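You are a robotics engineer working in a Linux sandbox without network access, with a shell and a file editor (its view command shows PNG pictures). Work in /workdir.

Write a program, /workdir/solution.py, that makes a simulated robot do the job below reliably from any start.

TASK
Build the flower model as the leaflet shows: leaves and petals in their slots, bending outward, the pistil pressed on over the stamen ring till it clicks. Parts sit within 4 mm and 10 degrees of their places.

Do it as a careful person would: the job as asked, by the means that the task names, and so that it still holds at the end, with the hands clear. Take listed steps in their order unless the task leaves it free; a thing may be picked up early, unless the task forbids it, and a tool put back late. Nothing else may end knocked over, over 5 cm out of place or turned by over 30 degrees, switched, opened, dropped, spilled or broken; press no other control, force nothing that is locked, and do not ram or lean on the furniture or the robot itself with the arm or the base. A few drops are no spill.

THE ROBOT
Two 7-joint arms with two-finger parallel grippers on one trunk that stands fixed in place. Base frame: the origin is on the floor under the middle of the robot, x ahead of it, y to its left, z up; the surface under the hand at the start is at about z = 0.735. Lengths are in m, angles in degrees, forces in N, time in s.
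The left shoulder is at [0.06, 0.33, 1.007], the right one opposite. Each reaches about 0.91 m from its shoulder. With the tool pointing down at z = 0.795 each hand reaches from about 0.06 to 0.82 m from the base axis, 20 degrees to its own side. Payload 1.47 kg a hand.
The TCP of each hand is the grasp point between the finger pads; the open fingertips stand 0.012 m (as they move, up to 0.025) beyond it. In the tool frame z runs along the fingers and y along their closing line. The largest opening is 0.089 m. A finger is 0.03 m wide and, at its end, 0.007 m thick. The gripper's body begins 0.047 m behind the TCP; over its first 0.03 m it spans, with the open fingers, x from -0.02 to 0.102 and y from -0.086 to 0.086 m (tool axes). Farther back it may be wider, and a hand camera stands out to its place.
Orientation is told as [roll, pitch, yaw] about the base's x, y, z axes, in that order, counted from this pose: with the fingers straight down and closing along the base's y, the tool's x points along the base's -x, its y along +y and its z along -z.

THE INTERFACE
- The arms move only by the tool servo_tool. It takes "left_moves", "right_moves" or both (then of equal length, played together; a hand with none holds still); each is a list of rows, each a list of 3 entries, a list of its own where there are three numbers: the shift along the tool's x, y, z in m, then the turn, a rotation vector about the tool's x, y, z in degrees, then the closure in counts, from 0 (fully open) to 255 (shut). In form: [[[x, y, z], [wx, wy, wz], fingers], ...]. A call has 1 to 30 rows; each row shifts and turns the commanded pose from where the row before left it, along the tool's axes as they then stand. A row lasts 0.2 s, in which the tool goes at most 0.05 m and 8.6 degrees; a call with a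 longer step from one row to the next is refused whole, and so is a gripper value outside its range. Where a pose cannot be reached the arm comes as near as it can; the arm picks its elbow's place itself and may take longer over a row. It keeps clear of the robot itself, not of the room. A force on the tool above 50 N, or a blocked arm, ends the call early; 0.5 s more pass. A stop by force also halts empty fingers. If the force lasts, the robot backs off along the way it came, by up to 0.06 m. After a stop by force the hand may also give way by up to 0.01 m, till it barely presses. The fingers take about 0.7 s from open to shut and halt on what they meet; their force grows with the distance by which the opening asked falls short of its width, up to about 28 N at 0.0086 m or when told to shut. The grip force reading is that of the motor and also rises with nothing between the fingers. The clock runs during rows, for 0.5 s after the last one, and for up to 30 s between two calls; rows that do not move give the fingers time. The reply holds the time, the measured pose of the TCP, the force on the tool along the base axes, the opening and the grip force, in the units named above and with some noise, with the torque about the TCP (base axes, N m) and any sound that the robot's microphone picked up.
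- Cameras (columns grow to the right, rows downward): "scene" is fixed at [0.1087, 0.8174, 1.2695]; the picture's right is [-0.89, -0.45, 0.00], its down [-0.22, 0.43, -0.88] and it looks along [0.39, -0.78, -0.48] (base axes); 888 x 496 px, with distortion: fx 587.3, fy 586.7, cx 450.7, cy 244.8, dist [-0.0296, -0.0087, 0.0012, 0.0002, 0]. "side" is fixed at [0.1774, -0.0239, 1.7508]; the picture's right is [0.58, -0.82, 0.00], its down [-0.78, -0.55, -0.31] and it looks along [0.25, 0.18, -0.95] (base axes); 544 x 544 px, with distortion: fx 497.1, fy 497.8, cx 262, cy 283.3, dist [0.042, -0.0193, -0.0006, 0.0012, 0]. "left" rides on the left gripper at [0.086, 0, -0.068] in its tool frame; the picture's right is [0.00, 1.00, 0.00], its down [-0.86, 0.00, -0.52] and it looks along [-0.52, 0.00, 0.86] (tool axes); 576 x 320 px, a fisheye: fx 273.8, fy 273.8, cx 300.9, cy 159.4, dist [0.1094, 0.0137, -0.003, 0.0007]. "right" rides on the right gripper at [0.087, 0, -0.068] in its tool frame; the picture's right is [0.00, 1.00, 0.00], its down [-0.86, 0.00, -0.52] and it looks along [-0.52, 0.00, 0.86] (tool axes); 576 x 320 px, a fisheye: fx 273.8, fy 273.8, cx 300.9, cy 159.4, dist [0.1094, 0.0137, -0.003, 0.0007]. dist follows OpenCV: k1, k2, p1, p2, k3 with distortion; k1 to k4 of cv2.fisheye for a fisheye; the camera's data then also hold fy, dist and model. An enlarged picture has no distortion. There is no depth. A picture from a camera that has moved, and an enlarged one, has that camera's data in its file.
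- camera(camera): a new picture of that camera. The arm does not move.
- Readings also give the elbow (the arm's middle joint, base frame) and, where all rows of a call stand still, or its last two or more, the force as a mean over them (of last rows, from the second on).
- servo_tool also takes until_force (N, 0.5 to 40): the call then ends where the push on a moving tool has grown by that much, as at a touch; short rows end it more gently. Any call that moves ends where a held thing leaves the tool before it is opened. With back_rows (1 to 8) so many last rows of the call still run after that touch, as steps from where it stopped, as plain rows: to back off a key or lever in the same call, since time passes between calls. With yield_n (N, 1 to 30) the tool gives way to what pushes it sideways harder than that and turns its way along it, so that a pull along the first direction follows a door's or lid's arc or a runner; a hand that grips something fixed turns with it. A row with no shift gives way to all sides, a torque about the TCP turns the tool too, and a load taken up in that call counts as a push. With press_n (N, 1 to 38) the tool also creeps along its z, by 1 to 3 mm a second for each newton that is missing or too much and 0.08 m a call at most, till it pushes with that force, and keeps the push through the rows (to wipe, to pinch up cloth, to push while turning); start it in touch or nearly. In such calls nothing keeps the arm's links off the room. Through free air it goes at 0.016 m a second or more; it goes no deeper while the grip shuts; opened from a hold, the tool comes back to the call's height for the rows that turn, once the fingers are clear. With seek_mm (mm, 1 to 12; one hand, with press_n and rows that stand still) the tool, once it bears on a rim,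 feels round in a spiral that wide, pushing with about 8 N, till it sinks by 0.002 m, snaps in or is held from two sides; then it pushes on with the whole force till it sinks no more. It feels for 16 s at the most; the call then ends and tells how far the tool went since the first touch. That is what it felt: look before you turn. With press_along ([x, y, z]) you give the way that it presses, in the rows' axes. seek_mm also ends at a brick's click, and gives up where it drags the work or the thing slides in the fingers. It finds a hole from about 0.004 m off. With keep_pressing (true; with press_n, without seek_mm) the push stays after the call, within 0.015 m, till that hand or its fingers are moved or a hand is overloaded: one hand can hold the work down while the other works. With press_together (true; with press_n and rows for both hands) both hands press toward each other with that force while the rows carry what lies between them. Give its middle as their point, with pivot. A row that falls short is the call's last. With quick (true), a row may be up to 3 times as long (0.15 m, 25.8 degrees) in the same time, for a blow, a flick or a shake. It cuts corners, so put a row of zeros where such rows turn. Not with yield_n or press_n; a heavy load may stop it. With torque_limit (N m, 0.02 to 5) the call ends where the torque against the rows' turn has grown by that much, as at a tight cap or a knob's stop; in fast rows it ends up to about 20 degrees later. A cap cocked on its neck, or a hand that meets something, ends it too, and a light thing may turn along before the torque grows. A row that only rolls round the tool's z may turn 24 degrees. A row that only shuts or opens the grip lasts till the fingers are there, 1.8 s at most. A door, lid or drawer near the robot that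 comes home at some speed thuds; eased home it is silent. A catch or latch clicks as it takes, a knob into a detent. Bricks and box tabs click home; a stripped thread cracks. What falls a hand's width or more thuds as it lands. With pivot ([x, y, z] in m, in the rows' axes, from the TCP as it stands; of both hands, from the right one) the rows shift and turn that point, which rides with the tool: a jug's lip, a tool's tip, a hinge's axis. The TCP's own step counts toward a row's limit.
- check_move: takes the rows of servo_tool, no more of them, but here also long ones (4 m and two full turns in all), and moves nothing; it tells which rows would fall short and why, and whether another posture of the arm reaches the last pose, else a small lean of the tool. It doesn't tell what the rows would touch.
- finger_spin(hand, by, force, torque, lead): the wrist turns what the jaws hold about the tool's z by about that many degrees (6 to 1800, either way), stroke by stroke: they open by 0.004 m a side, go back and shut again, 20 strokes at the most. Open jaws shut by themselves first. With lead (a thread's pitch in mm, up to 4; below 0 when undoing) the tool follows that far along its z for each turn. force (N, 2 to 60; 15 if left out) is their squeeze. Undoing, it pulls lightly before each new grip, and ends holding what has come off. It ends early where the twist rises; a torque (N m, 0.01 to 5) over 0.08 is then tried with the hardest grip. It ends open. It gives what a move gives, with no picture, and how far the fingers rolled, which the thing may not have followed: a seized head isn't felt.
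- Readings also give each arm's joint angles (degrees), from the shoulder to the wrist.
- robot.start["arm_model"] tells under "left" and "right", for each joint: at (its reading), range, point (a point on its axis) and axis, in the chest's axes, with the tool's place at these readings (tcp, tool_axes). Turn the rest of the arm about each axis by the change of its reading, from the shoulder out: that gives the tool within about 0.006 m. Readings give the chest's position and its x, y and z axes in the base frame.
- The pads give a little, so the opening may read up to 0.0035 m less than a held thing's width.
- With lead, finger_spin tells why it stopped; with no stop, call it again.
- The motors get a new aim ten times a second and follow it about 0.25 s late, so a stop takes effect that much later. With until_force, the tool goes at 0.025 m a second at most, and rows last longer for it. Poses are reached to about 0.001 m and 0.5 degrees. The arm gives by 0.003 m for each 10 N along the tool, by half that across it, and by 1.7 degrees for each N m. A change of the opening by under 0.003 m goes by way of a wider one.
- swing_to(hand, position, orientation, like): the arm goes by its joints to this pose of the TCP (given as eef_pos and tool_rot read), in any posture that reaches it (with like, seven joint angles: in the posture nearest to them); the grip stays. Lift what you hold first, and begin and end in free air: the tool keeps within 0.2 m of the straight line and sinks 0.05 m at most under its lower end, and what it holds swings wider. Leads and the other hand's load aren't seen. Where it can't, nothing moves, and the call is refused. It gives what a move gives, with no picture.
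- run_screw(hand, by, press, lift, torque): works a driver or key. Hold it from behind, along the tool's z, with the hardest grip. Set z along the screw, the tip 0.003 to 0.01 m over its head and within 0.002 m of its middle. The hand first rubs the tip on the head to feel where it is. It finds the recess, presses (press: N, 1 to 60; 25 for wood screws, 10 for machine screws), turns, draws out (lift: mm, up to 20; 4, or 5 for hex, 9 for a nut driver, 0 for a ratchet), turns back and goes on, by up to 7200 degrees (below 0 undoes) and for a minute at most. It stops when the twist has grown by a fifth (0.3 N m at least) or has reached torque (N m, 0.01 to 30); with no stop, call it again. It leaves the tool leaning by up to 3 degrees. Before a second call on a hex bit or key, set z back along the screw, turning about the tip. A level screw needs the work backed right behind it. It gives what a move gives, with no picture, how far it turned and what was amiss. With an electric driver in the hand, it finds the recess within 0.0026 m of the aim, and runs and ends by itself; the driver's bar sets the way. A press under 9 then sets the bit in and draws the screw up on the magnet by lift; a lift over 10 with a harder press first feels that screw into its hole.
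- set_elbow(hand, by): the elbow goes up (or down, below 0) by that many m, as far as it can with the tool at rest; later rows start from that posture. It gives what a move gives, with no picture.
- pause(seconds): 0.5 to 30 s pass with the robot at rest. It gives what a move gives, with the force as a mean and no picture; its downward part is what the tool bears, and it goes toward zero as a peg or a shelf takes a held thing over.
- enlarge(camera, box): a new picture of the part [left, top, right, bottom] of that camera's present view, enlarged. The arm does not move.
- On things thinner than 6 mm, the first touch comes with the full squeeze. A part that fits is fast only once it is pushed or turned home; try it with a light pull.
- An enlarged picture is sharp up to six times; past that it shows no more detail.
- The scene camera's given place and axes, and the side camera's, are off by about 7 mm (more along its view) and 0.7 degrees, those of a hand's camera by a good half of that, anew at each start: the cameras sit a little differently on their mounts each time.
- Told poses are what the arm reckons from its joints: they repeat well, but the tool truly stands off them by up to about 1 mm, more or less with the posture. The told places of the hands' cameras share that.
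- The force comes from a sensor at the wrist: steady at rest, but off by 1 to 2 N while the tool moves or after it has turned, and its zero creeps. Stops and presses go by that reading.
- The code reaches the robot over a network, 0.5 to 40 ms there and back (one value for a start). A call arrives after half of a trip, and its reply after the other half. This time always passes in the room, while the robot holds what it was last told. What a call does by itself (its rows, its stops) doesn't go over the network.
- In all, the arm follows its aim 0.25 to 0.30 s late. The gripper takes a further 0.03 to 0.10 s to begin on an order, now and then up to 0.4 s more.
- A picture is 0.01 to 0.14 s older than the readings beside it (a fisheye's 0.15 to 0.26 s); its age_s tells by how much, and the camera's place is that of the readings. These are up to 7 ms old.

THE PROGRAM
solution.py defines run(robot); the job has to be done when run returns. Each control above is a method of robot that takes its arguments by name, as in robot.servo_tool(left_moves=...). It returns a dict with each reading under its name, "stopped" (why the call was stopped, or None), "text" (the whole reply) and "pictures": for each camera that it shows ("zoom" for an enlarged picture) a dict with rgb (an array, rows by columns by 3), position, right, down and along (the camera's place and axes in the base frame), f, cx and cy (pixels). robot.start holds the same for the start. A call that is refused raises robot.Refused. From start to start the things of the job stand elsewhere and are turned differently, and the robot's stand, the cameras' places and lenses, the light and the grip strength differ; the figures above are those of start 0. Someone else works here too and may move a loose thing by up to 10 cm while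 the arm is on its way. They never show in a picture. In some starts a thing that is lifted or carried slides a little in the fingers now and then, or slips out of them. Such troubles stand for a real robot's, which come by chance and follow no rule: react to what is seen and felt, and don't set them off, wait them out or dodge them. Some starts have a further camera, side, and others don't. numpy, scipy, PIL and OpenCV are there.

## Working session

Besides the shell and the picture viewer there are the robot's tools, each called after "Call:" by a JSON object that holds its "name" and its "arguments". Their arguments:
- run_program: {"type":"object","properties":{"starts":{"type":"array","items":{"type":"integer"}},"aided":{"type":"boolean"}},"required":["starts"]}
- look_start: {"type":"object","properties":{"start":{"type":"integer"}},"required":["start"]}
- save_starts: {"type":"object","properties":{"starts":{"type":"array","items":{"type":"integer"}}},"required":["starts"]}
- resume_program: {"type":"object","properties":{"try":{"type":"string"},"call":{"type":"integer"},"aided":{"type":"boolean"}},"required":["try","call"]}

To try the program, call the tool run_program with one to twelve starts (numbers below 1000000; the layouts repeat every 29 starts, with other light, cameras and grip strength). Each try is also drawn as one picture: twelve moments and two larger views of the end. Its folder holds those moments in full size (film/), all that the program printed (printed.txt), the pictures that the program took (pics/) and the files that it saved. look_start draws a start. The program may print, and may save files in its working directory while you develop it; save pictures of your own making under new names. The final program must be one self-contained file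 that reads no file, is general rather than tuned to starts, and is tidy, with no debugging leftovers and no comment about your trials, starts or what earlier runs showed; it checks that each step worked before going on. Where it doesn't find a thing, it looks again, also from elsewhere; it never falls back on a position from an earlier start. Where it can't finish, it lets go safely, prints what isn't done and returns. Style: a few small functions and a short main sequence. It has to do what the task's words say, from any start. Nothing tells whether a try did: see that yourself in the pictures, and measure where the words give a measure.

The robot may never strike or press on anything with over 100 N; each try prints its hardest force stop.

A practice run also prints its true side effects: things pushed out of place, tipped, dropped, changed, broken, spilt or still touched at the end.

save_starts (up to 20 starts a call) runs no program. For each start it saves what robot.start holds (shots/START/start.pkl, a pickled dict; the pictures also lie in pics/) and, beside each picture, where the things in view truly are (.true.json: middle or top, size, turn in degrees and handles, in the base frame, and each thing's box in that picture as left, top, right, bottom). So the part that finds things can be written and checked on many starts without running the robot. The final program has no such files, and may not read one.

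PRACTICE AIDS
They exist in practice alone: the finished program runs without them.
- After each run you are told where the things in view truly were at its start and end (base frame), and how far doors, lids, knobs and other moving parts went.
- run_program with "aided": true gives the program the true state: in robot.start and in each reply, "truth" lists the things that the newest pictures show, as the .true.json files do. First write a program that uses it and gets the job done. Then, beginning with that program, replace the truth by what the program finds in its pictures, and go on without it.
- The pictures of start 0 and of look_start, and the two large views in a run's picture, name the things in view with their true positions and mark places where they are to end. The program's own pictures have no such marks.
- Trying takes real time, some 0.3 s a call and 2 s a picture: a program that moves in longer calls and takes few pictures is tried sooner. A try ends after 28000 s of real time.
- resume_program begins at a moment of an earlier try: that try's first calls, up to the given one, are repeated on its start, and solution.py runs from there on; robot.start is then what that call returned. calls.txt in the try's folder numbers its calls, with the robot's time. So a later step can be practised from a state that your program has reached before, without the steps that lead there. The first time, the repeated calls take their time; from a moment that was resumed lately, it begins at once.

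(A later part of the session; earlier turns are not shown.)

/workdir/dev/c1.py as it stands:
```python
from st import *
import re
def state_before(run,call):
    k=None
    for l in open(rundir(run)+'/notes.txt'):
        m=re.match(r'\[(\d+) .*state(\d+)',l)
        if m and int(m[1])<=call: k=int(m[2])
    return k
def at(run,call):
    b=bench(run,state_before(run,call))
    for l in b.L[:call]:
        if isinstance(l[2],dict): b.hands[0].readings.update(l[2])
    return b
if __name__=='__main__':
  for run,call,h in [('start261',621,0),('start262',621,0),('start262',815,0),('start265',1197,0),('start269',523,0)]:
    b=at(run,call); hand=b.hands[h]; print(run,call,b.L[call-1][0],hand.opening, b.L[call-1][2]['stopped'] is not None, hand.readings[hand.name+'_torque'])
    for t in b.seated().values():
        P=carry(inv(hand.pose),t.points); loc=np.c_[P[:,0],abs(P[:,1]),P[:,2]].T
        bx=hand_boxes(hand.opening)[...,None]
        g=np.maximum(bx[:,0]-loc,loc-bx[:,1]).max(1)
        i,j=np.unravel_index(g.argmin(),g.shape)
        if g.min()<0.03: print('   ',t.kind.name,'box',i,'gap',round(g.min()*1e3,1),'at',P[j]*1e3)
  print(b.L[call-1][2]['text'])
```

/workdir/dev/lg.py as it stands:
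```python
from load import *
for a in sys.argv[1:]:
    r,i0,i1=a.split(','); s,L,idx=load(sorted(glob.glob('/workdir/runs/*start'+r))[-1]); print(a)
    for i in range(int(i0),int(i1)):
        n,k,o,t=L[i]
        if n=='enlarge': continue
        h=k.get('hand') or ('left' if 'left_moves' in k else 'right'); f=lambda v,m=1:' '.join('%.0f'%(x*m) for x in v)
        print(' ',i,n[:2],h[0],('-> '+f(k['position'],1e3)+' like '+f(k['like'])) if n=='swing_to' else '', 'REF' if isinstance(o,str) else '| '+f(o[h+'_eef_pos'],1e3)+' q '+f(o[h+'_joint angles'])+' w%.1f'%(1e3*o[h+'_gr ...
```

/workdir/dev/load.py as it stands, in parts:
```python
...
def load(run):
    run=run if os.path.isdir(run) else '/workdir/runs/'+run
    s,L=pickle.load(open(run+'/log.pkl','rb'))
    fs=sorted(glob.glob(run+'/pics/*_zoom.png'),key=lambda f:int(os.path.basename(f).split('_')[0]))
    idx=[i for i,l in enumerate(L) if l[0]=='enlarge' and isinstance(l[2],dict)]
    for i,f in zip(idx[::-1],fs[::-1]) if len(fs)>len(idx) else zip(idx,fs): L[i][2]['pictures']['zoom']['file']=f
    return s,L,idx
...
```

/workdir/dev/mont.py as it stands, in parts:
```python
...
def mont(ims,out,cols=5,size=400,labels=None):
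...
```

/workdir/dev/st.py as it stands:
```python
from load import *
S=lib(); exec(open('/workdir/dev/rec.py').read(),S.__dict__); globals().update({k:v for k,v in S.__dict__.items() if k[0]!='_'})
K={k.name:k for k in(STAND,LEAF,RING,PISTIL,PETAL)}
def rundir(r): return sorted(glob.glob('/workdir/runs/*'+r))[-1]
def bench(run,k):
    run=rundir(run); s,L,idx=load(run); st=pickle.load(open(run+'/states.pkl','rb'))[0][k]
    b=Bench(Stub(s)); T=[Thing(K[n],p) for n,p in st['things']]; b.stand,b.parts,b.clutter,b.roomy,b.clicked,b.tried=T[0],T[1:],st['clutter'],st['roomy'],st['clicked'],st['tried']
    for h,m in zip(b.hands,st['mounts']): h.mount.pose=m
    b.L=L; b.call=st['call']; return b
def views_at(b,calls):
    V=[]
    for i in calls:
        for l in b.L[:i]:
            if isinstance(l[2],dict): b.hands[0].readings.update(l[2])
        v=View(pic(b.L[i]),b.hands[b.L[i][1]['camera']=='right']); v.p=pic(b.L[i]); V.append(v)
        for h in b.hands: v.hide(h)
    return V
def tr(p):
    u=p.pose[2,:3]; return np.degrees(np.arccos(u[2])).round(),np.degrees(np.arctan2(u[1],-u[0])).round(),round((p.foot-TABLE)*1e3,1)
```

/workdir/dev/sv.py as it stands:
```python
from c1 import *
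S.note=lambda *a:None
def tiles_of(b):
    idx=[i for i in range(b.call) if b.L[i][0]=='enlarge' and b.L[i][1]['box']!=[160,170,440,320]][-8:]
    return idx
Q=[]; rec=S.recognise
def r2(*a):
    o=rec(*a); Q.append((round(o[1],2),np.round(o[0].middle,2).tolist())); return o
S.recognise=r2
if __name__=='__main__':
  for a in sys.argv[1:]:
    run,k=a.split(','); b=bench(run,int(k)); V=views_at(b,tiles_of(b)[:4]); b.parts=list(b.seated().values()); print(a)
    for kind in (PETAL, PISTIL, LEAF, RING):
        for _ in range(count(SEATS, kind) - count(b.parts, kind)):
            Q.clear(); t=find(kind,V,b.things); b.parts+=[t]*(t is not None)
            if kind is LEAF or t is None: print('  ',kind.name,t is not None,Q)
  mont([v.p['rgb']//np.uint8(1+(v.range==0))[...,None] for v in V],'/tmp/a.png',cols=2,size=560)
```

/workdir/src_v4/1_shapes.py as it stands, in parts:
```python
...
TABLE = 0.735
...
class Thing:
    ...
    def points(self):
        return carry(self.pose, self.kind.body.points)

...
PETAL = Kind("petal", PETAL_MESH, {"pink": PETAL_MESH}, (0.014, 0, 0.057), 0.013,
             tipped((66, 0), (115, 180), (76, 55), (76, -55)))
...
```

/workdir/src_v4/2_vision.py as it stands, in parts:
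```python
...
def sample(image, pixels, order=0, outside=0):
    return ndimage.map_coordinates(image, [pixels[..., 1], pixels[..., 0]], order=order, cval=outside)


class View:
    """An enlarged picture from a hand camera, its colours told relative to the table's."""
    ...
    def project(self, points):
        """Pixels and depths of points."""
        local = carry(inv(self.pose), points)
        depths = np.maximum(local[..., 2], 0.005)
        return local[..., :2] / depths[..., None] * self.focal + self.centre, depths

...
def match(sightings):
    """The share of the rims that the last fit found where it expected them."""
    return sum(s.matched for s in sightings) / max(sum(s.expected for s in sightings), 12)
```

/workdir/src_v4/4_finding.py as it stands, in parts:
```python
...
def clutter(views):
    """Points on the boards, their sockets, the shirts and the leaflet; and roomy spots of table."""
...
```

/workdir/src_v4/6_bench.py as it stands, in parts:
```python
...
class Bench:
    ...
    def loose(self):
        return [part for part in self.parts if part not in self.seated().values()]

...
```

```bash
cd /workdir/dev && cat > slips.py <<'E'
# every loss of a held part: in which call, with which grip, and the widths on the way
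from st import *
import re,collections
tot=collections.Counter(); lost=collections.Counter()
for d in sorted(glob.glob('/workdir/runs/'+sys.argv[1])):
    if not os.path.exists(d+'/log.pkl'): continue
    s,L=pickle.load(open(d+'/log.pkl','rb'))
    takes={int(m[1]):m[2] for l in open(d+'/notes.txt') if (m:=re.match(r'\[(\d+) \S+ take (.*)',l))}
    held={'left':None,'right':None}
    for i,(n,k,o,t) in enumerate(L):
        if n=='enlarge' or isinstance(o,str): continue
        h=k.get('hand') or ('left' if 'left_moves' in k else 'right'); w=o[h+'_gripper_width']
        if n=='servo_tool' and k[h+'_moves'][0][2]!=255: held[h]=None; continue
        if held[h] is None and n=='servo_tool' and w>.002:
            tk=takes[max(j for j in takes if j<=i)]; m=re.search(r'w=(\S+) way=(\(.*\)) tilt=(\d+)',tk); key=(tk.split()[1],m[1] if m else '?')
            held[h]=[key,m[2] if m else '',[]]; tot[key]+=1
        if held[h]:
            held[h][2].append('%s%.1f'%('S' if n=='swing_to' else '',w*1e3))
            if w<.002:
                p0=[l[2] for l in L[:i] if isinstance(l[2],dict) and l[0]!='enlarge'][-1]
                print(d[-12:],i,*held[h][:2],' '.join(held[h][2]),np.round(p0[h+'_eef_pos'],2),np.round(o[h+'_eef_pos'],2),'%.1fs'%(t-L[i-1][3])); lost[held[h][0]]+=1; held[h]=None
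print({k:(lost[k],v) for k,v in tot.items()})
E
OMP_NUM_THREADS=1 python slips.py '01[1234]_*'
```

```text
012_start263 88 ('leaf', '0.007') (35, 0, 0, 5) 7.2 7.2 0.0 [0.44 0.32 0.8 ] [0.44 0.32 1.02] 3.0s
012_start263 167 ('leaf', '0.007') (35, 0, 0, 5) 6.8 6.8 6.8 S6.8 S6.8 6.8 6.8 6.8 6.8 S5.9 S0.0 [0.55 0.28 1.2 ] [0.37 0.18 1.04] 4.7s
012_start266 336 ('petal', '0.051') (-35, 180, 0, 10) 50.9 50.9 50.9 S50.9 50.9 50.9 50.9 50.9 50.9 50.9 S50.9 0.0 [ 0.39 -0.15  1.05] [ 0.39 -0.15  0.85] 8.6s
012_start266 380 ('petal', '0.051') (-35, 0, -7, 10) 50.9 50.9 51.2 0.0 [0.51 0.15 1.04] [0.51 0.15 0.88] 7.6s
012_start266 409 ('petal', '0.051') (-25, 180, 7, 10) 51.2 51.2 0.0 [ 0.78 -0.07  0.81] [ 0.78 -0.07  1.04] 3.0s
012_start266 666 ('petal', '0.014') (175, 180, 7, 10) 14.1 14.1 0.0 [0.4  0.16 0.8 ] [0.4  0.16 0.95] 2.3s
012_start266 868 ('petal', '0.051') (-45, 0, 7, 5) 51.2 51.2 0.0 [ 0.35 -0.15  0.8 ] [ 0.35 -0.15  0.93] 2.1s
012_start267 431 ('leaf', '0.014') (175, 180, 7, 10) 13.9 0.0 [0.45 0.12 0.77] [0.45 0.12 0.81] 2.4s
012_start267 460 ('leaf', '0.014') (175, 180, 7, 10) 16.3 13.9 13.9 S0.0 [0.45 0.12 1.04] [ 0.52 -0.21  1.  ] 2.5s
012_start267 1077 ('petal', '0.051') (-75, 180, 0, 10) 51.1 0.0 [0.55 0.02 0.76] [0.55 0.02 0.8 ] 2.3s
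012_start269 290 ('leaf', '0.007') (-65, 0, 7, 5) 6.4 6.4 6.4 S6.4 S6.0 S0.0 [0.55 0.28 1.2 ] [0.55 0.28 1.2 ] 2.3s
012_start271 407 ('petal', '0.051') (-45, 0, 7, 5) 50.8 0.0 [0.57 0.27 0.76] [0.57 0.27 0.8 ] 2.8s
012_start272 26 ('stand', '0.008') (5, 180, 0, 10) 7.9 7.9 0.0 [ 0.63 -0.08  0.92] [ 0.42 -0.01  0.93] 10.1s
013_start276 221 ('leaf', '0.007') (35, 0, 7, 5) 5.1 5.1 5.1 S0.0 [0.41 0.14 1.05] [0.46 0.05 1.07] 2.8s
013_start278 262 ('petal', '0.051') (-15, 180, 7, 10) 51.1 51.1 0.0 [ 0.66 -0.27  0.81] [ 0.66 -0.27  0.98] 2.4s
014_start287 162 ('leaf', '0.007') (-135, 180, 0, 10) 9.0 9.0 9.0 9.0 S0.0 [0.4  0.11 1.04] [0.66 0.06 1.04] 2.0s
014_start287 194 ('leaf', '0.007') (-95, 180, 0, 5) 6.4 6.1 6.1 6.1 S0.0 [0.6  0.19 1.04] [ 0.38 -0.14  1.05] 3.9s
014_start288 236 ('petal', '0.051') (-15, 180, 7, 10) 51.3 51.3 51.3 0.0 [ 0.59 -0.22  0.9 ] [ 0.59 -0.22  1.05] 2.7s
014_start301 462 ('petal', '0.051') (-65, 0, 0, 5) 51.1 51.1 51.1 51.1 S51.1 0.0 [0.57 0.01 1.04] [0.58 0.02 0.97] 3.9s
014_start301 494 ('petal', '0.051') (-85, 0, 0, 10) 51.1 51.1 51.1 51.1 S51.1 0.0 [0.62 0.03 1.04] [0.62 0.03 1.01] 2.4s
{('stand', '0.008'): (1, 35), ('leaf', '0.007'): (6, 139), ('stamen', '0.044'): (0, 28), ('pistil', '0.019'): (0, 32), ('petal', '0.051'): (10, 229), ('leaf', '0.037'): (0, 45), ('leaf', '0.014'): (2, 14), ('petal', '0.014'): (1, 36)}
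```

```bash
cd /workdir/dev && cat > land.py <<'E'
from c1 import *
for r,i,kind in [(263,88,'leaf'),(263,167,'leaf'),(266,336,'petal'),(266,380,'petal'),(266,409,'petal'),(266,666,'petal'),(266,868,'petal'),(267,431,'leaf'),(267,460,'leaf'),(267,1077,'petal'),(269,290,'leaf'),(271,407,'petal'),(276,221,'leaf'),(278,262,'petal'),(287,162,'leaf'),(287,194,'leaf'),(288,236,'petal'),(301,462,'petal'),(301,494,'petal')]:
    d=rundir('start%d'%r); ST=pickle.load(open(d+'/states.pkl','rb'))[0]; s,L=pickle.load(open(d+'/log.pkl','rb'))
    a=[x for x in ST if x['call']<=i][-1]; b=[x for x in ST if x['call']>i][:1]
    P=lambda st:[Thing(K[n],p).middle for n,p in st['things'] if n==kind]
    new=[p for p in (P(b[0]) if b else []) if min(norm(p-q) for q in P(a))>.004]
    k,o=L[i][1:3]; h=k.get('hand') or ('left' if 'left_moves' in k else 'right')
    print(r,i,kind,L[i][0][:2],np.round(o[h+'_eef_pos'],2),[np.round(p,2) for p in new],[l for l in o['text'].split('\n') if 'heard' in l],[l for l in L[i+1][2]['text'].split('\n') if 'heard' in l] if isinstance(L[i+1][2],dict) else '')
E
OMP_NUM_THREADS=1 python land.py; sed -n 158,166p ../runs/014_start287/calls.txt | cut -c1-150
```

```text
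263 88 leaf se [0.44 0.32 1.02] [array([0.93, 0.02, 0.8 ])] ['heard: thud, thud, thud, thud'] []
263 167 leaf sw [0.37 0.18 1.04] [array([0.3 , 0.03, 0.76])] ['heard: thud'] []
266 336 petal se [ 0.39 -0.15  0.85] [array([ 0.42, -0.21,  0.76])] [] []
266 380 petal se [0.51 0.15 0.88] [array([0.34, 0.27, 0.76])] ['heard: thud, thud'] []
266 409 petal se [ 0.78 -0.07  1.04] [array([0.61, 0.07, 0.76])] ['heard: thud, thud'] []
266 666 petal se [0.4  0.16 0.95] [array([0.4 , 0.16, 0.75])] [] []
266 868 petal se [ 0.35 -0.15  0.93] [array([ 0.35, -0.12,  0.74])] [] []
267 431 leaf se [0.45 0.12 0.81] [array([0.5 , 0.13, 0.75])] [] []
267 460 leaf sw [ 0.52 -0.21  1.  ] [array([0.56, 0.13, 0.75])] ['heard: thud'] []
267 1077 petal se [0.55 0.02 0.8 ] [array([0.58, 0.03, 0.74])] [] []
269 290 leaf sw [0.55 0.28 1.2 ] [array([0.59, 0.33, 0.75])] ['heard: thud'] []
271 407 petal se [0.57 0.27 0.8 ] [array([0.58, 0.28, 0.74])] [] []
276 221 leaf sw [0.46 0.05 1.07] [] ['heard: thud'] ['heard: thud, thud, thud']
278 262 petal se [ 0.66 -0.27  0.98] [array([ 0.66, -0.26,  0.74])] [] []
287 162 leaf sw [0.66 0.06 1.04] [array([0.73, 0.09, 0.76])] ['heard: thud'] []
287 194 leaf sw [ 0.38 -0.14  1.05] [] ['heard: thud'] ['heard: thud, thud']
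288 236 petal se [ 0.59 -0.22  1.05] [array([ 0.59, -0.24,  0.74])] ['heard: thud'] []
301 462 petal se [0.58 0.02 0.97] [array([ 0.54, -0.07,  0.74])] ['heard: thud, thud'] []
301 494 petal se [0.62 0.03 1.01] [array([ 0.61, -0.03,  0.76])] ['heard: thud'] []
158 326.8 s servo_tool
159 328.8 s swing_to
160 329.7 s servo_tool
161 331.2 s servo_tool
162 334.3 s servo_tool
163 335.9 s servo_tool
164 338.2 s swing_to
165 339.3 s servo_tool
166 341.0 s swing_to
```

```bash
cd /workdir/dev && cat > cl.py <<'E'
# the clutter and things of a state from above, and the tiles
from sv import *
run,k=sys.argv[1].split(','); b=bench('start'+run,int(k)); V=views_at(b,tiles_of(b)[:4])
im=np.full((400,640,3),255,np.uint8); px=lambda p:(int(320-p[1]*430),int(470-p[0]*430))
for p in b.clutter[np.argsort(b.clutter[:,2])]: z=min((p[2]-TABLE)/.06,1); cv2.circle(im,px(p),1,(int(255*z),int(200*(1-z)),int(255*(1-z))),-1)
for p in b.roomy: cv2.circle(im,px(p),1,(0,200,0),-1)
for t in b.things:
    for p in t.points[::3]: im[px(p)[::-1]]=0
mont([im]+[v.p['rgb'] for v in V[:2]],'/tmp/a.png',cols=3,size=560)
print([(p.kind.name,np.round(p.middle,3).tolist(),tr(p)) for p in b.loose() if p.kind is not PETAL])
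E
OMP_NUM_THREADS=1 python cl.py 292,-6
```

```text
[('pistil', [0.755, 0.093, 0.769], (np.float64(0.0), np.float64(7.0), np.float64(1.0))), ('stamen ring', [0.625, 0.196, 0.765], (np.float64(2.0), np.float64(-111.0), np.float64(8.0)))]
```

View /tmp/a.png

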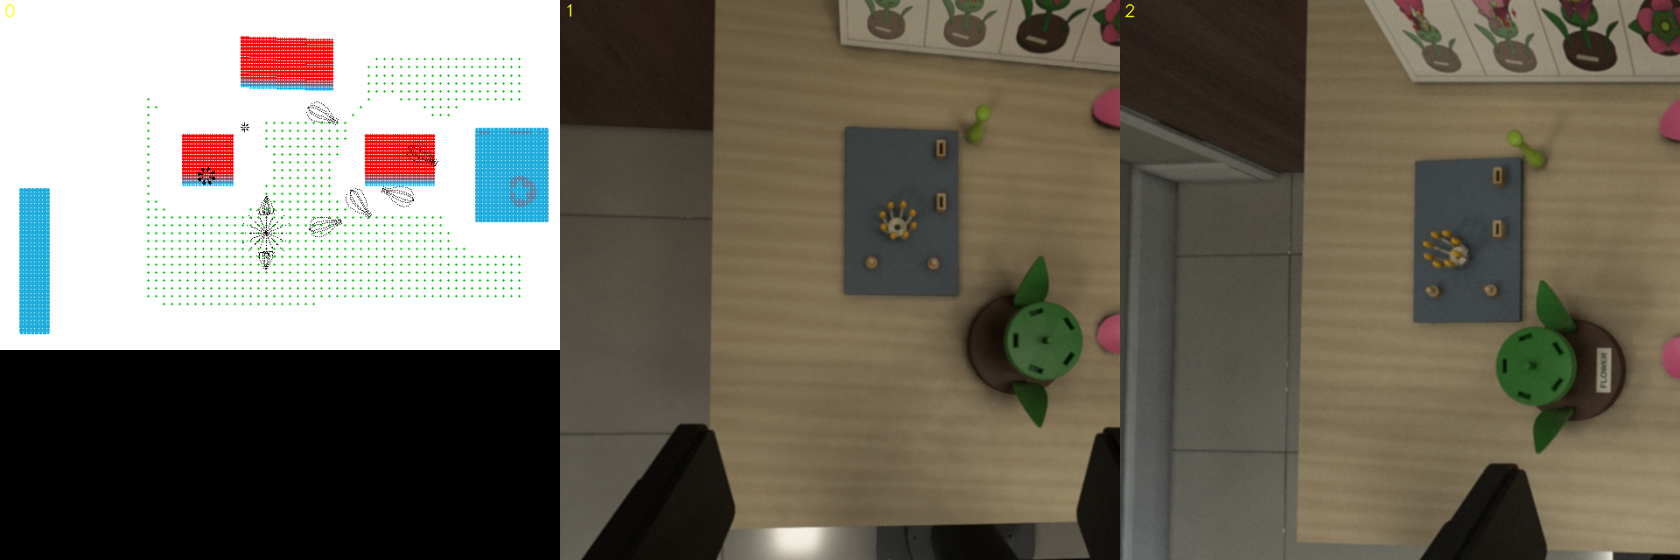

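```bash
cd /workdir && ls shots | sort -n | tr '\n' ' '; ls shots/2 shots/2/pics; python - <<'E'
import json,glob
for f in glob.glob('/workdir/shots/2/pics/*side*.true.json')+glob.glob('/workdir/shots/2/pics/*scene*.true.json')[:1]:
    d=json.load(open(f)); d=d if isinstance(d,list) else d.get('things',d)
    for t in d:
        if not any(k in t['name'] for k in('pink','green leaf','stamen','pistil')): print({k:v for k,v in t.items() if k!='box'})
    break
E
ls runs/014_start292 runs | head -20 | tr '\n' ' '
```

```text
0 1 2 3 4 5 6 7 8 9 10 11 12 13 14 15 16 17 18 19 20 21 22 23 24 25 26 27 28 shots/2:
pics
start.pkl

shots/2/pics:
000_left.json
000_left.png
000_left.true.json
000_right.json
000_right.png
000_right.true.json
000_scene.json
000_scene.png
000_scene.true.json
000_side.json
000_side.png
000_side.true.json
{'name': 'flower stand', 'centre': [0.64, -0.074, 0.802], 'size': [0.132, 0.132, 0.134], 'yaw': 10.0, 'tilt': 0, 'foot_top_z': [0.735, 0.869]}
{'name': 'petal board', 'centre': [0.62, -0.317, 0.745], 'size': [0.18, 0.22, 0.02], 'yaw': -112.0, 'tilt': 0, 'foot_top_z': [0.735, 0.755]}
runs: 003_start0 004_start0 005_start0 006_start0 007_start0 007_start116 007_start145 007_start29 007_start58 007_start87 008_start0 008_start1 008_start2 008_start3 009_start203 009_start204 009_start207 009_start208 009_start209 
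```

```bash
cd /workdir/dev && cat > col.py <<'E'
from sv import *
import json
D=[]
for d in sorted(glob.glob('/workdir/runs/01[234]_*')):
    n=int(d[-3:]); b=bench(d[-12:],0); V=views_at(b,tiles_of(b)[:4])
    T={}
    for f in glob.glob(f'/workdir/shots/{n%29}/pics/*.true.json'):
        x=json.load(open(f))
        for t in (x if isinstance(x,list) else x['things']): T[t['name']]=t
    def stat(c,z,r,ry=None):
        P=np.array([(c[0]+i,c[1]+j,z) for i in np.linspace(-r,r,15) for j in np.linspace(-(ry or r),ry or r,15)]); out=[]
        for v in V:
            px=v.project(P)[0]; ok=sample(v.range,px)>0
            if ok.mean()>.6: out.append([np.median(sample(a,px)[ok]) for a in (v.chroma.real,v.chroma.imag,v.light[...,1])])
        return np.array(out).reshape(-1,3)
    B=np.concatenate([stat(T[k]['centre'],.743,.04) for k in('petal board','leaf board') if k in T]+[np.zeros((0,3))])
    Sh=stat(T['folded blue t-shirt']['centre'],.775,.04) if 'folded blue t-shirt' in T else np.zeros((0,3))
    C=b.clutter; lf=C[(abs(C[:,2]-TABLE)<1e-4)]
    far=lf[lf[:,0]>lf[:,0].max(initial=0)-.05]
    Pp=stat(np.median(far,0)+(.008,0,0),TABLE+.003,.003,.07) if len(far) else np.zeros((0,3))
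    f=lambda A:('%5.2f %5.2f %4.2f-%4.2f'%(*A.mean(0)[:2],A[:,2].min(),A[:,2].max())) if len(A) else ' '*21
    print(n,n%29,'B',f(B),'S',f(Sh),'P',f(Pp),'x %.2f-%.2f y %.2f %.2f'%(lf[:,0].min(),lf[:,0].max(),lf[:,1].min(),lf[:,1].max()) if len(lf) else '', 'bx %.2f'%max(T[k]['centre'][0] for k in T if 'board' in k),flush=True)
E
OMP_NUM_THREADS=1 python col.py 2>&1 | tail -40
```

```text
261 0 B -0.18 -0.25 0.45-0.57 S                       P -0.07 -0.11 0.90-1.12 x 0.81-0.84 y -0.11 0.30 bx 0.67
262 1 B -0.19 -0.26 0.54-0.63 S                       P -0.06 -0.10 0.96-1.04 x 0.78-0.80 y -0.24 0.18 bx 0.59
263 2 B -0.18 -0.29 0.61-0.73 S                       P -0.06 -0.12 1.00-1.18 x 0.85-0.87 y -0.15 0.27 bx 0.62
264 3 B -0.17 -0.28 0.51-0.70 S                       P -0.05 -0.11 0.89-1.10 x 0.92-0.93 y -0.21 0.20 bx 0.69
265 4 B -0.18 -0.25 0.52-0.64 S                       P -0.06 -0.11 0.91-1.16 x 0.87-0.88 y -0.25 0.16 bx 0.63
Traceback (most recent call last):
  File "/workdir/dev/col.py", line 22, in <module>
    print(n,n%29,'B',f(B),'S',f(Sh),'P',f(Pp),'x %.2f-%.2f y %.2f %.2f'%(lf[:,0].min(),lf[:,0].max(),lf[:,1].min(),lf[:,1].max()) if len(lf) else '', 'bx %.2f'%max(T[k]['centre'][0] for k in T if 'board' in k),flush=True)
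                                                                                                                                                                ~~~^^^^^^^^^^^^^^^^^^^^^^^^^^^^^^^^^^^^^^^^^^^^^^
ValueError: max() iterable argument is empty
```

```bash
cd /workdir/dev && sed -i "s/max(T\[k\]\['centre'\]\[0\] for k in T if 'board' in k)/max([0]+[T[k]['centre'][0] for k in T if 'board' in k])/" col.py && OMP_NUM_THREADS=1 python col.py 2>&1 | tail -31 | tr -s ' '
```

```text
266 5 B S P -0.05 -0.11 0.96-1.09 x 0.87-0.89 y -0.10 0.32 bx 0.00
267 6 B -0.17 -0.27 0.46-0.52 S P -0.07 -0.12 0.86-0.99 x 0.81-0.82 y -0.14 0.28 bx 0.60
268 7 B -0.16 -0.25 0.48-0.54 S -0.34 -0.56 0.47-0.57 P -0.06 -0.12 0.93-0.99 x 0.81-0.84 y -0.03 0.39 bx 0.59
269 8 B -0.17 -0.27 0.55-0.69 S P -0.05 -0.12 1.02-1.12 x 0.82-0.82 y -0.18 0.24 bx 0.61
270 9 B -0.19 -0.26 0.49-0.52 S -0.39 -0.58 0.52-0.57 P -0.07 -0.11 1.05-1.06 x 0.80-0.80 y 0.02 0.44 bx 0.59
271 10 B -0.16 -0.23 0.49-0.53 S P -0.04 -0.08 0.77-0.88 x 0.86-0.87 y -0.25 0.17 bx 0.65
272 11 B -0.18 -0.27 0.51-0.77 S -0.32 -0.55 0.60-0.60 P -0.06 -0.12 0.93-1.17 x 0.74-0.77 y -0.29 0.13 bx 0.59
273 12 B -0.18 -0.26 0.50-0.55 S -0.33 -0.54 0.66-0.66 P -0.07 -0.11 0.95-0.99 x 0.87-0.88 y -0.07 0.35 bx 0.65
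274 13 B -0.19 -0.26 0.49-0.68 S P -0.07 -0.10 0.87-1.08 x 0.80-0.81 y -0.25 0.17 bx 0.60
275 14 B -0.20 -0.24 0.50-0.59 S P -0.09 -0.09 0.95-1.08 x 0.82-0.84 y -0.24 0.18 bx 0.60
276 15 B -0.18 -0.25 0.44-0.62 S P -0.06 -0.12 0.88-1.01 x 0.82-0.84 y -0.14 0.28 bx 0.65
277 16 B -0.17 -0.25 0.55-0.56 S -0.34 -0.56 0.50-0.56 P -0.06 -0.11 1.05-1.05 x 0.80-0.81 y -0.03 0.39 bx 0.61
278 17 B -0.20 -0.26 0.46-0.66 S P -0.07 -0.11 0.91-1.01 x 0.81-0.83 y -0.09 0.33 bx 0.61
279 18 B -0.19 -0.27 0.51-0.73 S -0.32 -0.54 0.63-0.63 P -0.07 -0.11 0.97-1.00 x 0.77-0.79 y -0.07 0.35 bx 0.59
280 19 B -0.19 -0.26 0.44-0.68 S P -0.08 -0.10 0.86-1.14 x 0.79-0.81 y -0.24 0.18 bx 0.61
281 20 B -0.18 -0.27 0.45-0.52 S P -0.06 -0.12 0.86-1.01 x 0.83-0.89 y -0.10 0.31 bx 0.67
282 21 B -0.21 -0.26 0.56-0.66 S P -0.09 -0.10 0.99-1.02 x 0.80-0.82 y -0.10 0.31 bx 0.60
283 22 B -0.18 -0.26 0.48-0.76 S P -0.06 -0.10 0.87-1.17 x 0.89-0.89 y -0.24 0.18 bx 0.65
284 23 B -0.16 -0.29 0.49-0.78 S P -0.04 -0.14 0.91-1.18 x 0.83-0.88 y -0.17 0.24 bx 0.68
285 24 B -0.17 -0.25 0.44-0.58 S P -0.06 -0.10 0.79-0.85 x 0.79-0.83 y -0.13 0.29 bx 0.59
286 25 B -0.17 -0.26 0.51-0.64 S P -0.06 -0.11 0.93-1.02 x 0.80-0.82 y -0.13 0.29 bx 0.59
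287 26 B -0.20 -0.26 0.47-0.60 S -0.36 -0.57 0.45-0.56 P -0.07 -0.11 0.93-1.03 x 0.79-0.82 y -0.10 0.32 bx 0.60
288 27 B S P -0.05 -0.12 0.96-1.17 x 0.90-0.91 y -0.22 0.20 bx 0.00
289 28 B -0.19 -0.24 0.49-0.70 S P -0.08 -0.11 0.91-1.11 x 0.80-0.81 y -0.10 0.31 bx 0.59
292 2 B -0.14 -0.20 0.56-0.82 S P -0.01 -0.03 0.86-1.29 x 0.60-0.86 y -0.41 0.25 bx 0.62
297 7 B -0.17 -0.27 0.49-0.53 S -0.36 -0.58 0.51-0.56 P -0.05 -0.12 0.96-1.02 x 0.81-0.83 y -0.03 0.38 bx 0.59
299 9 B -0.17 -0.26 0.47-0.52 S -0.36 -0.58 0.48-0.57 P -0.06 -0.12 0.97-0.98 x 0.79-0.80 y 0.02 0.44 bx 0.59
301 11 B -0.17 -0.25 0.49-0.63 S -0.28 -0.52 0.53-0.53 P -0.05 -0.11 0.86-0.95 x 0.74-0.77 y -0.29 0.13 bx 0.59
303 13 B -0.18 -0.24 0.51-0.61 S P -0.07 -0.10 0.92-1.08 x 0.80-0.81 y -0.25 0.17 bx 0.60
305 15 B -0.19 -0.25 0.45-0.60 S P -0.06 -0.11 0.88-0.98 x 0.82-0.84 y -0.14 0.27 bx 0.65
312 22 B -0.18 -0.27 0.48-0.63 S P -0.06 -0.12 0.85-1.00 x 0.88-0.89 y -0.24 0.18 bx 0.65
```

```bash
cd /workdir/dev && cat > col2.py <<'E'
from sv import *
def mode(c):
    H,x,y=np.histogram2d(c.real.ravel(),c.imag.ravel(),np.arange(-.305,.31,.01)); i,j=np.unravel_index(ndimage.gaussian_filter(H,2).argmax(),H.shape); return '%3.0f %3.0f'%(100*(x[i]+.005),100*(y[j]+.005))
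o=[]
for d in sorted(glob.glob('/workdir/runs/01[234]_*')):
    b=bench(d[-12:],0); V=views_at(b,tiles_of(b)[:4])
    o.append(d[-3:]+' '+mode(V[0].chroma)+' '+mode(V[3].chroma))
for i in range(0,36,4): print(' | '.join(o[i:i+4]))
b=bench('start292',0); mont([b.hands[0].robot.start['pictures'][n]['rgb'] for n in('left','right')],'/tmp/a.png',cols=2,size=400)
E
OMP_NUM_THREADS=1 python col2.py
```

```text
261   0   3  -1   2 | 262   0  -1  -2   1 | 263   0   0   0   0 | 264   1   0   1   0
265   0   2   0   1 | 266   1   1   1   2 | 267   0   1   1   0 | 268   2   1  -1   3
269   1   0   0   0 | 270   0   1  -1   1 | 271   0   1   0   1 | 272   1   1   0   1
273   0   1   0   2 | 274  -2   2  -1   3 | 275   1   1  -6   4 | 276   1   1  -1   1
277   1   1   0   3 | 278  -2   1   0   2 | 279   0   0  -2   2 | 280  -1   1  -2   2
281   1   1   0   0 | 282  -1   1  -4   2 | 283  -1   1   0   1 | 284   3  -6   0   2
285   2   3   0   1 | 286   1   0   1   0 | 287   0   1   0   1 | 288   2   0   1   1
289  -1   1  -1   2 | 292   7  14   1   1 | 297   2   0   1   0 | 299   1   1   0   1
301   0   0   0   1 | 303  -2   3  -1   2 | 305   1   2  -1   2 | 312   0   0   2   0
```

View /tmp/a.png

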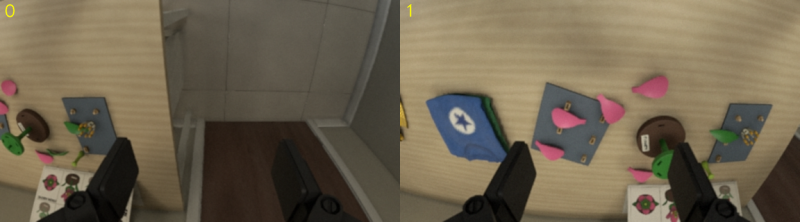

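```bash
cd /workdir/dev && cat > col3.py <<'E'
from sv import *
from col2f import mode
o=[]
for d in sorted(glob.glob('/workdir/runs/01[234]_*')):
    b=bench(d[-12:],0); V=views_at(b,tiles_of(b)[:4]); s=d[-3:]
    for v,h in((V[0],b.hands[0]),(V[3],b.hands[1])):
        P=np.array([(x,y+.08*h.side,TABLE) for x in np.linspace(.31,.59,60) for y in np.linspace(-.14,.14,60)]); px=v.project(P)[0]
        pixels=np.array([sample(v.p['rgb'][...,c],px) for c in range(3)]).T
        new=np.median(pixels[pixels[:,1]>=np.percentile(pixels[:,1],35)],0); r=new[1]/h.table_colour[1]; h.table_colour=new
        s+=' '+mode(View(v.p,h).chroma)+' %.2f'%r
    o.append(s)
for i in range(0,36,3): print(' |'.join(o[i:i+3]).replace('  ',' '))
E
head -3 col2.py > col2f.py; OMP_NUM_THREADS=1 python col3.py
```

```text
261  1  1 0.79  0  0 0.96 |262  1  1 0.91  1  1 0.96 |263  1  1 0.90  0  1 1.03
264  0  1 1.05  0  1 0.88 |265  1  2 0.86  1  1 1.04 |266  1  2 1.06  1  1 0.87
267  0  1 0.92 -1  1 0.78 |268  1  1 0.91  1  0 0.83 |269  1  2 0.89  0  0 0.98
270  0  1 0.98  0  1 0.91 |271  0  1 0.86  1  1 0.81 |272  2  2 0.86  1  0 1.13
273  2  1 0.98  1  1 0.83 |274  0  2 0.94 -1  0 0.83 |275  1  1 0.89  0  0 0.94
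276  1  1 0.90  1  0 0.87 |277  1  1 0.97  0  1 0.82 |278  0  1 0.92  0  1 0.88
279  0  1 0.94  0  1 1.03 |280  0  1 1.00  0  1 0.87 |281  0  1 0.81  0  1 0.88
282  1  2 0.94  0  1 0.95 |283  1  1 1.04  1  1 0.85 |284  1  2 1.11  1  0 0.91
285  1  2 0.83  0  1 0.84 |286  1  1 0.85  0  1 0.91 |287  0  1 0.94  1  0 0.83
288  1  1 1.03  1  0 0.93 |289  1  1 1.06  1  1 0.88 |292  1  2 1.21  1  2 0.86
297  0  2 0.88  0  0 0.89 |299  1  1 0.87  0  1 0.84 |301  1  0 0.92  0  0 0.93
303  1  1 1.00  1  1 0.90 |305  2  1 0.84  0  0 0.84 |312  1  2 0.93  0  2 0.80
```

```bash
cd /workdir && grep -B2 'is not where it should' runs/014_start299/notes.txt | cut -c1-200; grep -A2 '^\[73 .*take\|^\[270 .*take' runs/014_start299/notes.txt | cut -c1-200; grep -A4 '^\[6[02][38] .* drag' runs/014_start299/notes.txt | cut -c1-170 | grep -v follow; grep  '^\[6[025][38] .* survey' runs/014_start299/notes.txt | cut -c1-100
```

```text
[50 93.7] take left stand [0.666, 0.112, 0.801] w=0.008 way=(5, 180, 0, 10) tilt=5 open=0.030 skew=None direct=False
[55 111.5] follow [('stand', [632.3, 116.0, 801.4], ['2/47', '0/0', '3/80', '0/21'])] f1
[55 111.5] SETBACK the stand is not where it should be
--
[224 430.7] take right stamen ring [0.441, -0.623, 0.784] w=0.044 way=(-5, 0, 0, 10) tilt=8 open=0.058 skew=None direct=True
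[229 455.4] follow [('stamen ring', [446.4, -620.1, 764.7], ['17/38', '0/72'])] f16
[229 455.4] SETBACK the stamen ring is not where it should be
--
[247 472.6] take right stamen ring [0.441, -0.617, 0.789] w=0.044 way=(5, 180, 0, 10) tilt=7 open=0.058 skew=None direct=True
[252 491.1] follow [('stamen ring', [446.2, -636.7, 802.0], ['10/27', '4/91'])] f19
[252 491.1] SETBACK the stamen ring is not where it should be
[73 129.0] take left stand [0.615, 0.138, 0.802] w=0.008 way=(5, 180, 0, 10) tilt=5 open=0.030 skew=None direct=False
[78 144.2] follow [('stand', [615.6, 137.7, 801.9], ['67/67', '46/46', '79/79', '25/25'])] f2
[78 144.2]    shift [0.941, -0.075, -0.029] 0.069
--
[270 510.1] take left stamen ring [0.623, 0.383, 0.763] w=0.044 way=(-5, 0, 0, 10) tilt=4 open=0.058 skew=None direct=True
[275 534.8] follow [('stamen ring', [623.4, 381.0, 764.6], ['83/83', '43/44'])] f22
[275 534.8]    shift [-0.1, -1.0, 1.7] 1.5
[603 1129.0] drag right petal [0.855, -0.019, 0.739] [-0.043, -0.025, 0.0] [0.612, 0.354, -0.707]
[607 1156.9]    >> stopped in row 18 (right hand): the force on the tool changed by as much as was asked; the commanded pose now lies on the row's line, as far along as 
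--
[628 1181.3] drag right petal [0.855, -0.019, 0.739] [-0.043, -0.025, 0.0] [0.612, 0.354, -0.707]
[632 1212.1]    >> stopped in row 18 (right hand): the force on the tool changed by as much as was asked; the commanded pose now lies on the row's line, as far along as 
[603 1129.0] survey [('petal', [855, -19, 739])] seated [0, 1, 2, 3, 4, 5, 6, 8] state16
[628 1181.3] survey [('petal', [855, -19, 739])] seated [0, 1, 2, 3, 4, 5, 6, 8] state17
[653 1236.4] survey [('petal', [848, -23, 739])] seated [0, 1, 2, 3, 4, 5, 6, 8] state18
```

```bash
cd /workdir/dev && grep '^\[224 .*survey' ../runs/014_start299/notes.txt | grep -o 'state.*'; sed -i 's/if kind is LEAF or t is None/if kind is RING or t is None/; s/cols=2,size=560/cols=4,size=400/' sv.py; OMP_NUM_THREADS=1 python sv.py start299,6; python lg.py 299,605,611 299,630,636
```

```text
state6
start299,6
   stamen ring True [(np.float64(0.78), [0.4, -0.59, 0.79]), (np.float64(0.66), [0.4, -0.65, 0.76]), (np.float64(0.8), [0.44, -0.56, 0.83]), (np.float64(0.79), [0.44, -0.62, 0.78]), (np.float64(0.74), [0.42, -0.68, 0.77]), (np.float64(0.69), [0.47, -0.61, 0.79]), (np.float64(0.7), [0.46, -0.68, 0.77]), (np.float64(0.72), [0.45, -0.7, 0.74])]
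299,605,611
  605 se r  | 845 -26 794 q 25 71 -6 53 39 14 51 w0.0 F -0 0 -0
  606 se r  | 846 -26 774 q 25 74 -5 51 39 13 50 w0.0 F -0 -0 1 STOP
  607 se r  | 845 -26 774 q 25 74 -5 51 39 13 50 w0.0 F -0 0 2
  608 se r  | 802 -50 774 q 19 61 7 74 44 1 36 w0.0 F 0 0 -0
  609 se r  | 802 -51 813 q 21 56 4 76 44 4 39 w0.0 F 0 0 -0
  610 se r  | 802 -50 898 q 25 47 -4 79 41 12 46 w0.0 F 0 0 -0
299,630,636
  630 se r  | 851 -22 799 q 25 72 -6 50 35 15 -36 w0.0 F 0 0 0
  631 se r  | 851 -21 779 q 24 76 -5 47 35 15 -36 w0.0 F 0 0 1 STOP
  632 se r  | 851 -21 779 q 24 76 -5 47 35 15 -36 w0.0 F -0 0 2
  633 se r  | 807 -47 778 q 19 62 7 72 39 2 -49 w0.0 F 0 -0 -0
  634 se r  | 807 -47 818 q 20 57 4 75 39 5 -46 w0.0 F 0 -0 0
  635 se r  | 807 -47 903 q 24 48 -3 77 36 13 -39 w0.0 F 0 -0 -0
```

View /tmp/a.png

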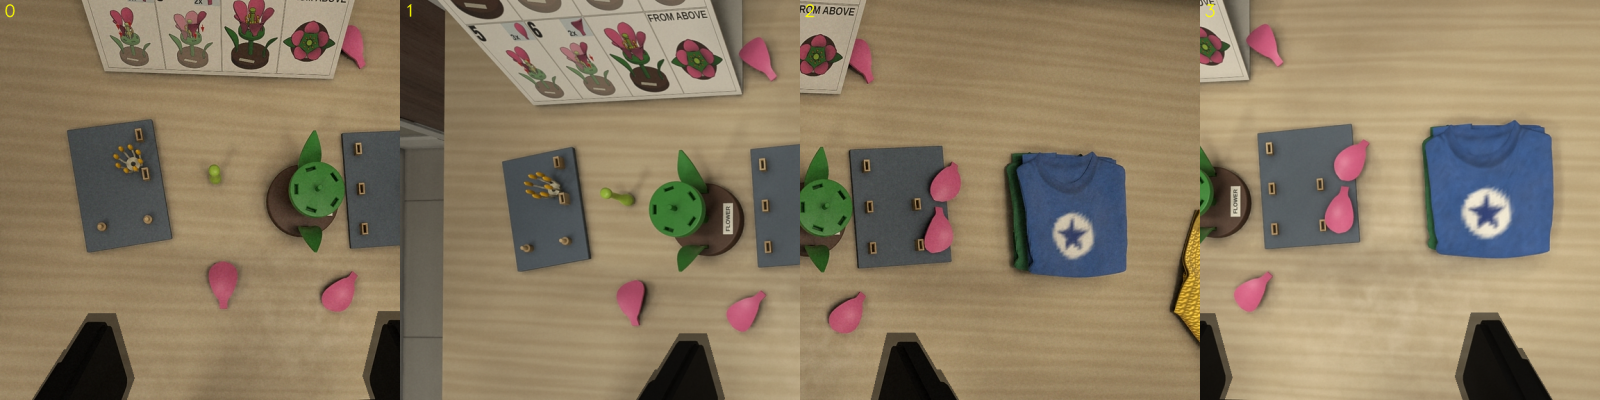

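```bash
cd /workdir && cat > solution.py <<'E'
def run(robot):
    for rows in ([[[0,0,-0.05],[0,0,40],255],[[0.1,0,0],[0,0,-30],255]], [[[0,0,-0.05],[0,0,120],255]]*3, [[[0,0,-0.05],[0,0,-120],255]]*3,[[[0,0,-0.9],[0,0,0],255]]):
        r = robot.check_move(left_moves=rows)
        print({k: v for k, v in r.items() if not k.startswith(("left_", "right_", "chest", "pictures"))})
E
sed -n '/^@dataclass/,/^class Thing/p' src/1_*.py | head -90; sed -n '/^def between/,/^$/p;/^def apart/,/^$/p' src/1_*.py
```

```text
@dataclass(eq=False)
class Kind:
    """A sort of thing: its body, its shapes by colour, its fattest spot, and how it may lie."""
    name: str
    body: Mesh
    looks: dict
    heart: tuple = (0, 0, 0)
    girth: float = 0
    rests: tuple = (np.eye(4),)
    symmetry: int = 1

    @property
    def spins(self):
        return [turn("z", 360 * step / self.symmetry) for step in range(self.symmetry)]


@dataclass(eq=False)
class Thing:
def apart(a, b):
    """Distance and angle (degrees) between two poses."""
    cosine = (np.trace(a[:3, :3].T @ b[:3, :3]) - 1) / 2
    return norm(a[:3, 3] - b[:3, 3]), np.degrees(np.arccos(np.clip(cosine, -1, 1)))

def between(a, b, share):
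    spin = Rotation.from_matrix(a[:3, :3].T @ b[:3, :3]).as_rotvec()
    return pose(a[:3, 3] + share * (b - a)[:3, 3],
                a[:3, :3] @ Rotation.from_rotvec(share * spin).as_matrix())
```

Call:
{"name": "resume_program", "arguments": {"try": "014_start287", "call": 26}}

```text
start 287: the program ran to its end; ended at 49 s after 4 calls; force stops 0; side effects: flower petal is still touched; picture: runs/015_start287/film.png
truly, at the start (base frame, m): flower stand middle [0.581, -0.022, 0.802], turned -90.0 degrees; green leaf middle [0.604, 0.206, 0.748], turned 147.0 degrees; green leaf middle [0.69, 0.026, 0.74], turned 94.0 degrees; stamen ring middle [0.745, 0.203, 0.754], turned -89.0 degrees; pink petal middle [0.433, -0.255, 0.737], turned -66.0 degrees; pink petal middle [0.55, -0.158, 0.741], turned -77.0 degrees; pink petal middle [0.446, -0.023, 0.737], turned -119.0 degrees; pink petal middle [0.555, -0.393, 0.737], turned -176.0 degrees; pink petal middle [0.705, -0.17, 0.737], turned -56.0 degrees; pistil middle [0.749, 0.127, 0.768], turned -114.0 degrees; leaf board middle [0.597, 0.215, 0.747], turned -93.0 degrees; petal board middle [0.595, -0.25, 0.745], turned -90.0 degrees
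truly, at the end (base frame, m): flower stand middle [0.581, -0.022, 0.802], turned -90.0 degrees; green leaf middle [0.604, 0.206, 0.748], turned 147.0 degrees; green leaf middle [0.69, 0.026, 0.74], turned 94.0 degrees; stamen ring middle [0.745, 0.203, 0.754], turned -89.0 degrees; pink petal middle [0.433, -0.255, 0.737], turned -66.0 degrees; pink petal middle [0.55, -0.158, 0.741], turned -77.0 degrees; pink petal middle [0.446, -0.023, 0.777], turned -115.0 degrees; pink petal middle [0.555, -0.393, 0.737], turned -176.0 degrees; pink petal middle [0.705, -0.17, 0.737], turned -56.0 degrees; pistil middle [0.749, 0.127, 0.768], turned -114.0 degrees; petal board middle [0.595, -0.25, 0.745], turned -90.0 degrees; leaf board middle [0.597, 0.215, 0.747], turned -93.0 degrees; folded blue t-shirt middle [0.576, -0.567, 0.766], turned -89.0 degrees; folded green t-shirt middle [0.579, -0.563, 0.745], turned -91.0 degrees
{'stopped': None, 'text': 'every row is in reach', 'every row is in reach': ''}
{'stopped': None, 'text': 'left hand would fall short: row 2, 3 (row 2: joint 7 at its end (1 is at the shoulder); short by 0.04 m and 95.0 degrees; another posture of the arm reaches the last pose)', 'left hand would fall short': 'row 2, 3 (row 2: joint 7 at its end (1 is at the shoulder); short by 0.04 m and 95.0 degrees; another posture of the arm reaches the last pose)'}
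{'stopped': None, 'text': 'left hand would fall short: row 3 (row 3: joint 7 at its end (1 is at the shoulder); short by 0.027 m and 64.0 degrees; another posture of the arm reaches the last pose)', 'left hand would fall short': 'row 3 (row 3: joint 7 at its end (1 is at the shoulder); short by 0.027 m and 64.0 degrees; another posture of the arm reaches the last pose)'}
{'stopped': None, 'text': 'left hand would fall short: row 1 (row 1: the arm is stretched; short by 0.476 m and 0.0 degrees; no clear posture reaches the last pose from here)', 'left hand would fall short': 'row 1 (row 1: the arm is stretched; short by 0.476 m and 0.0 degrees; no clear posture reaches the last pose from here)'}
```

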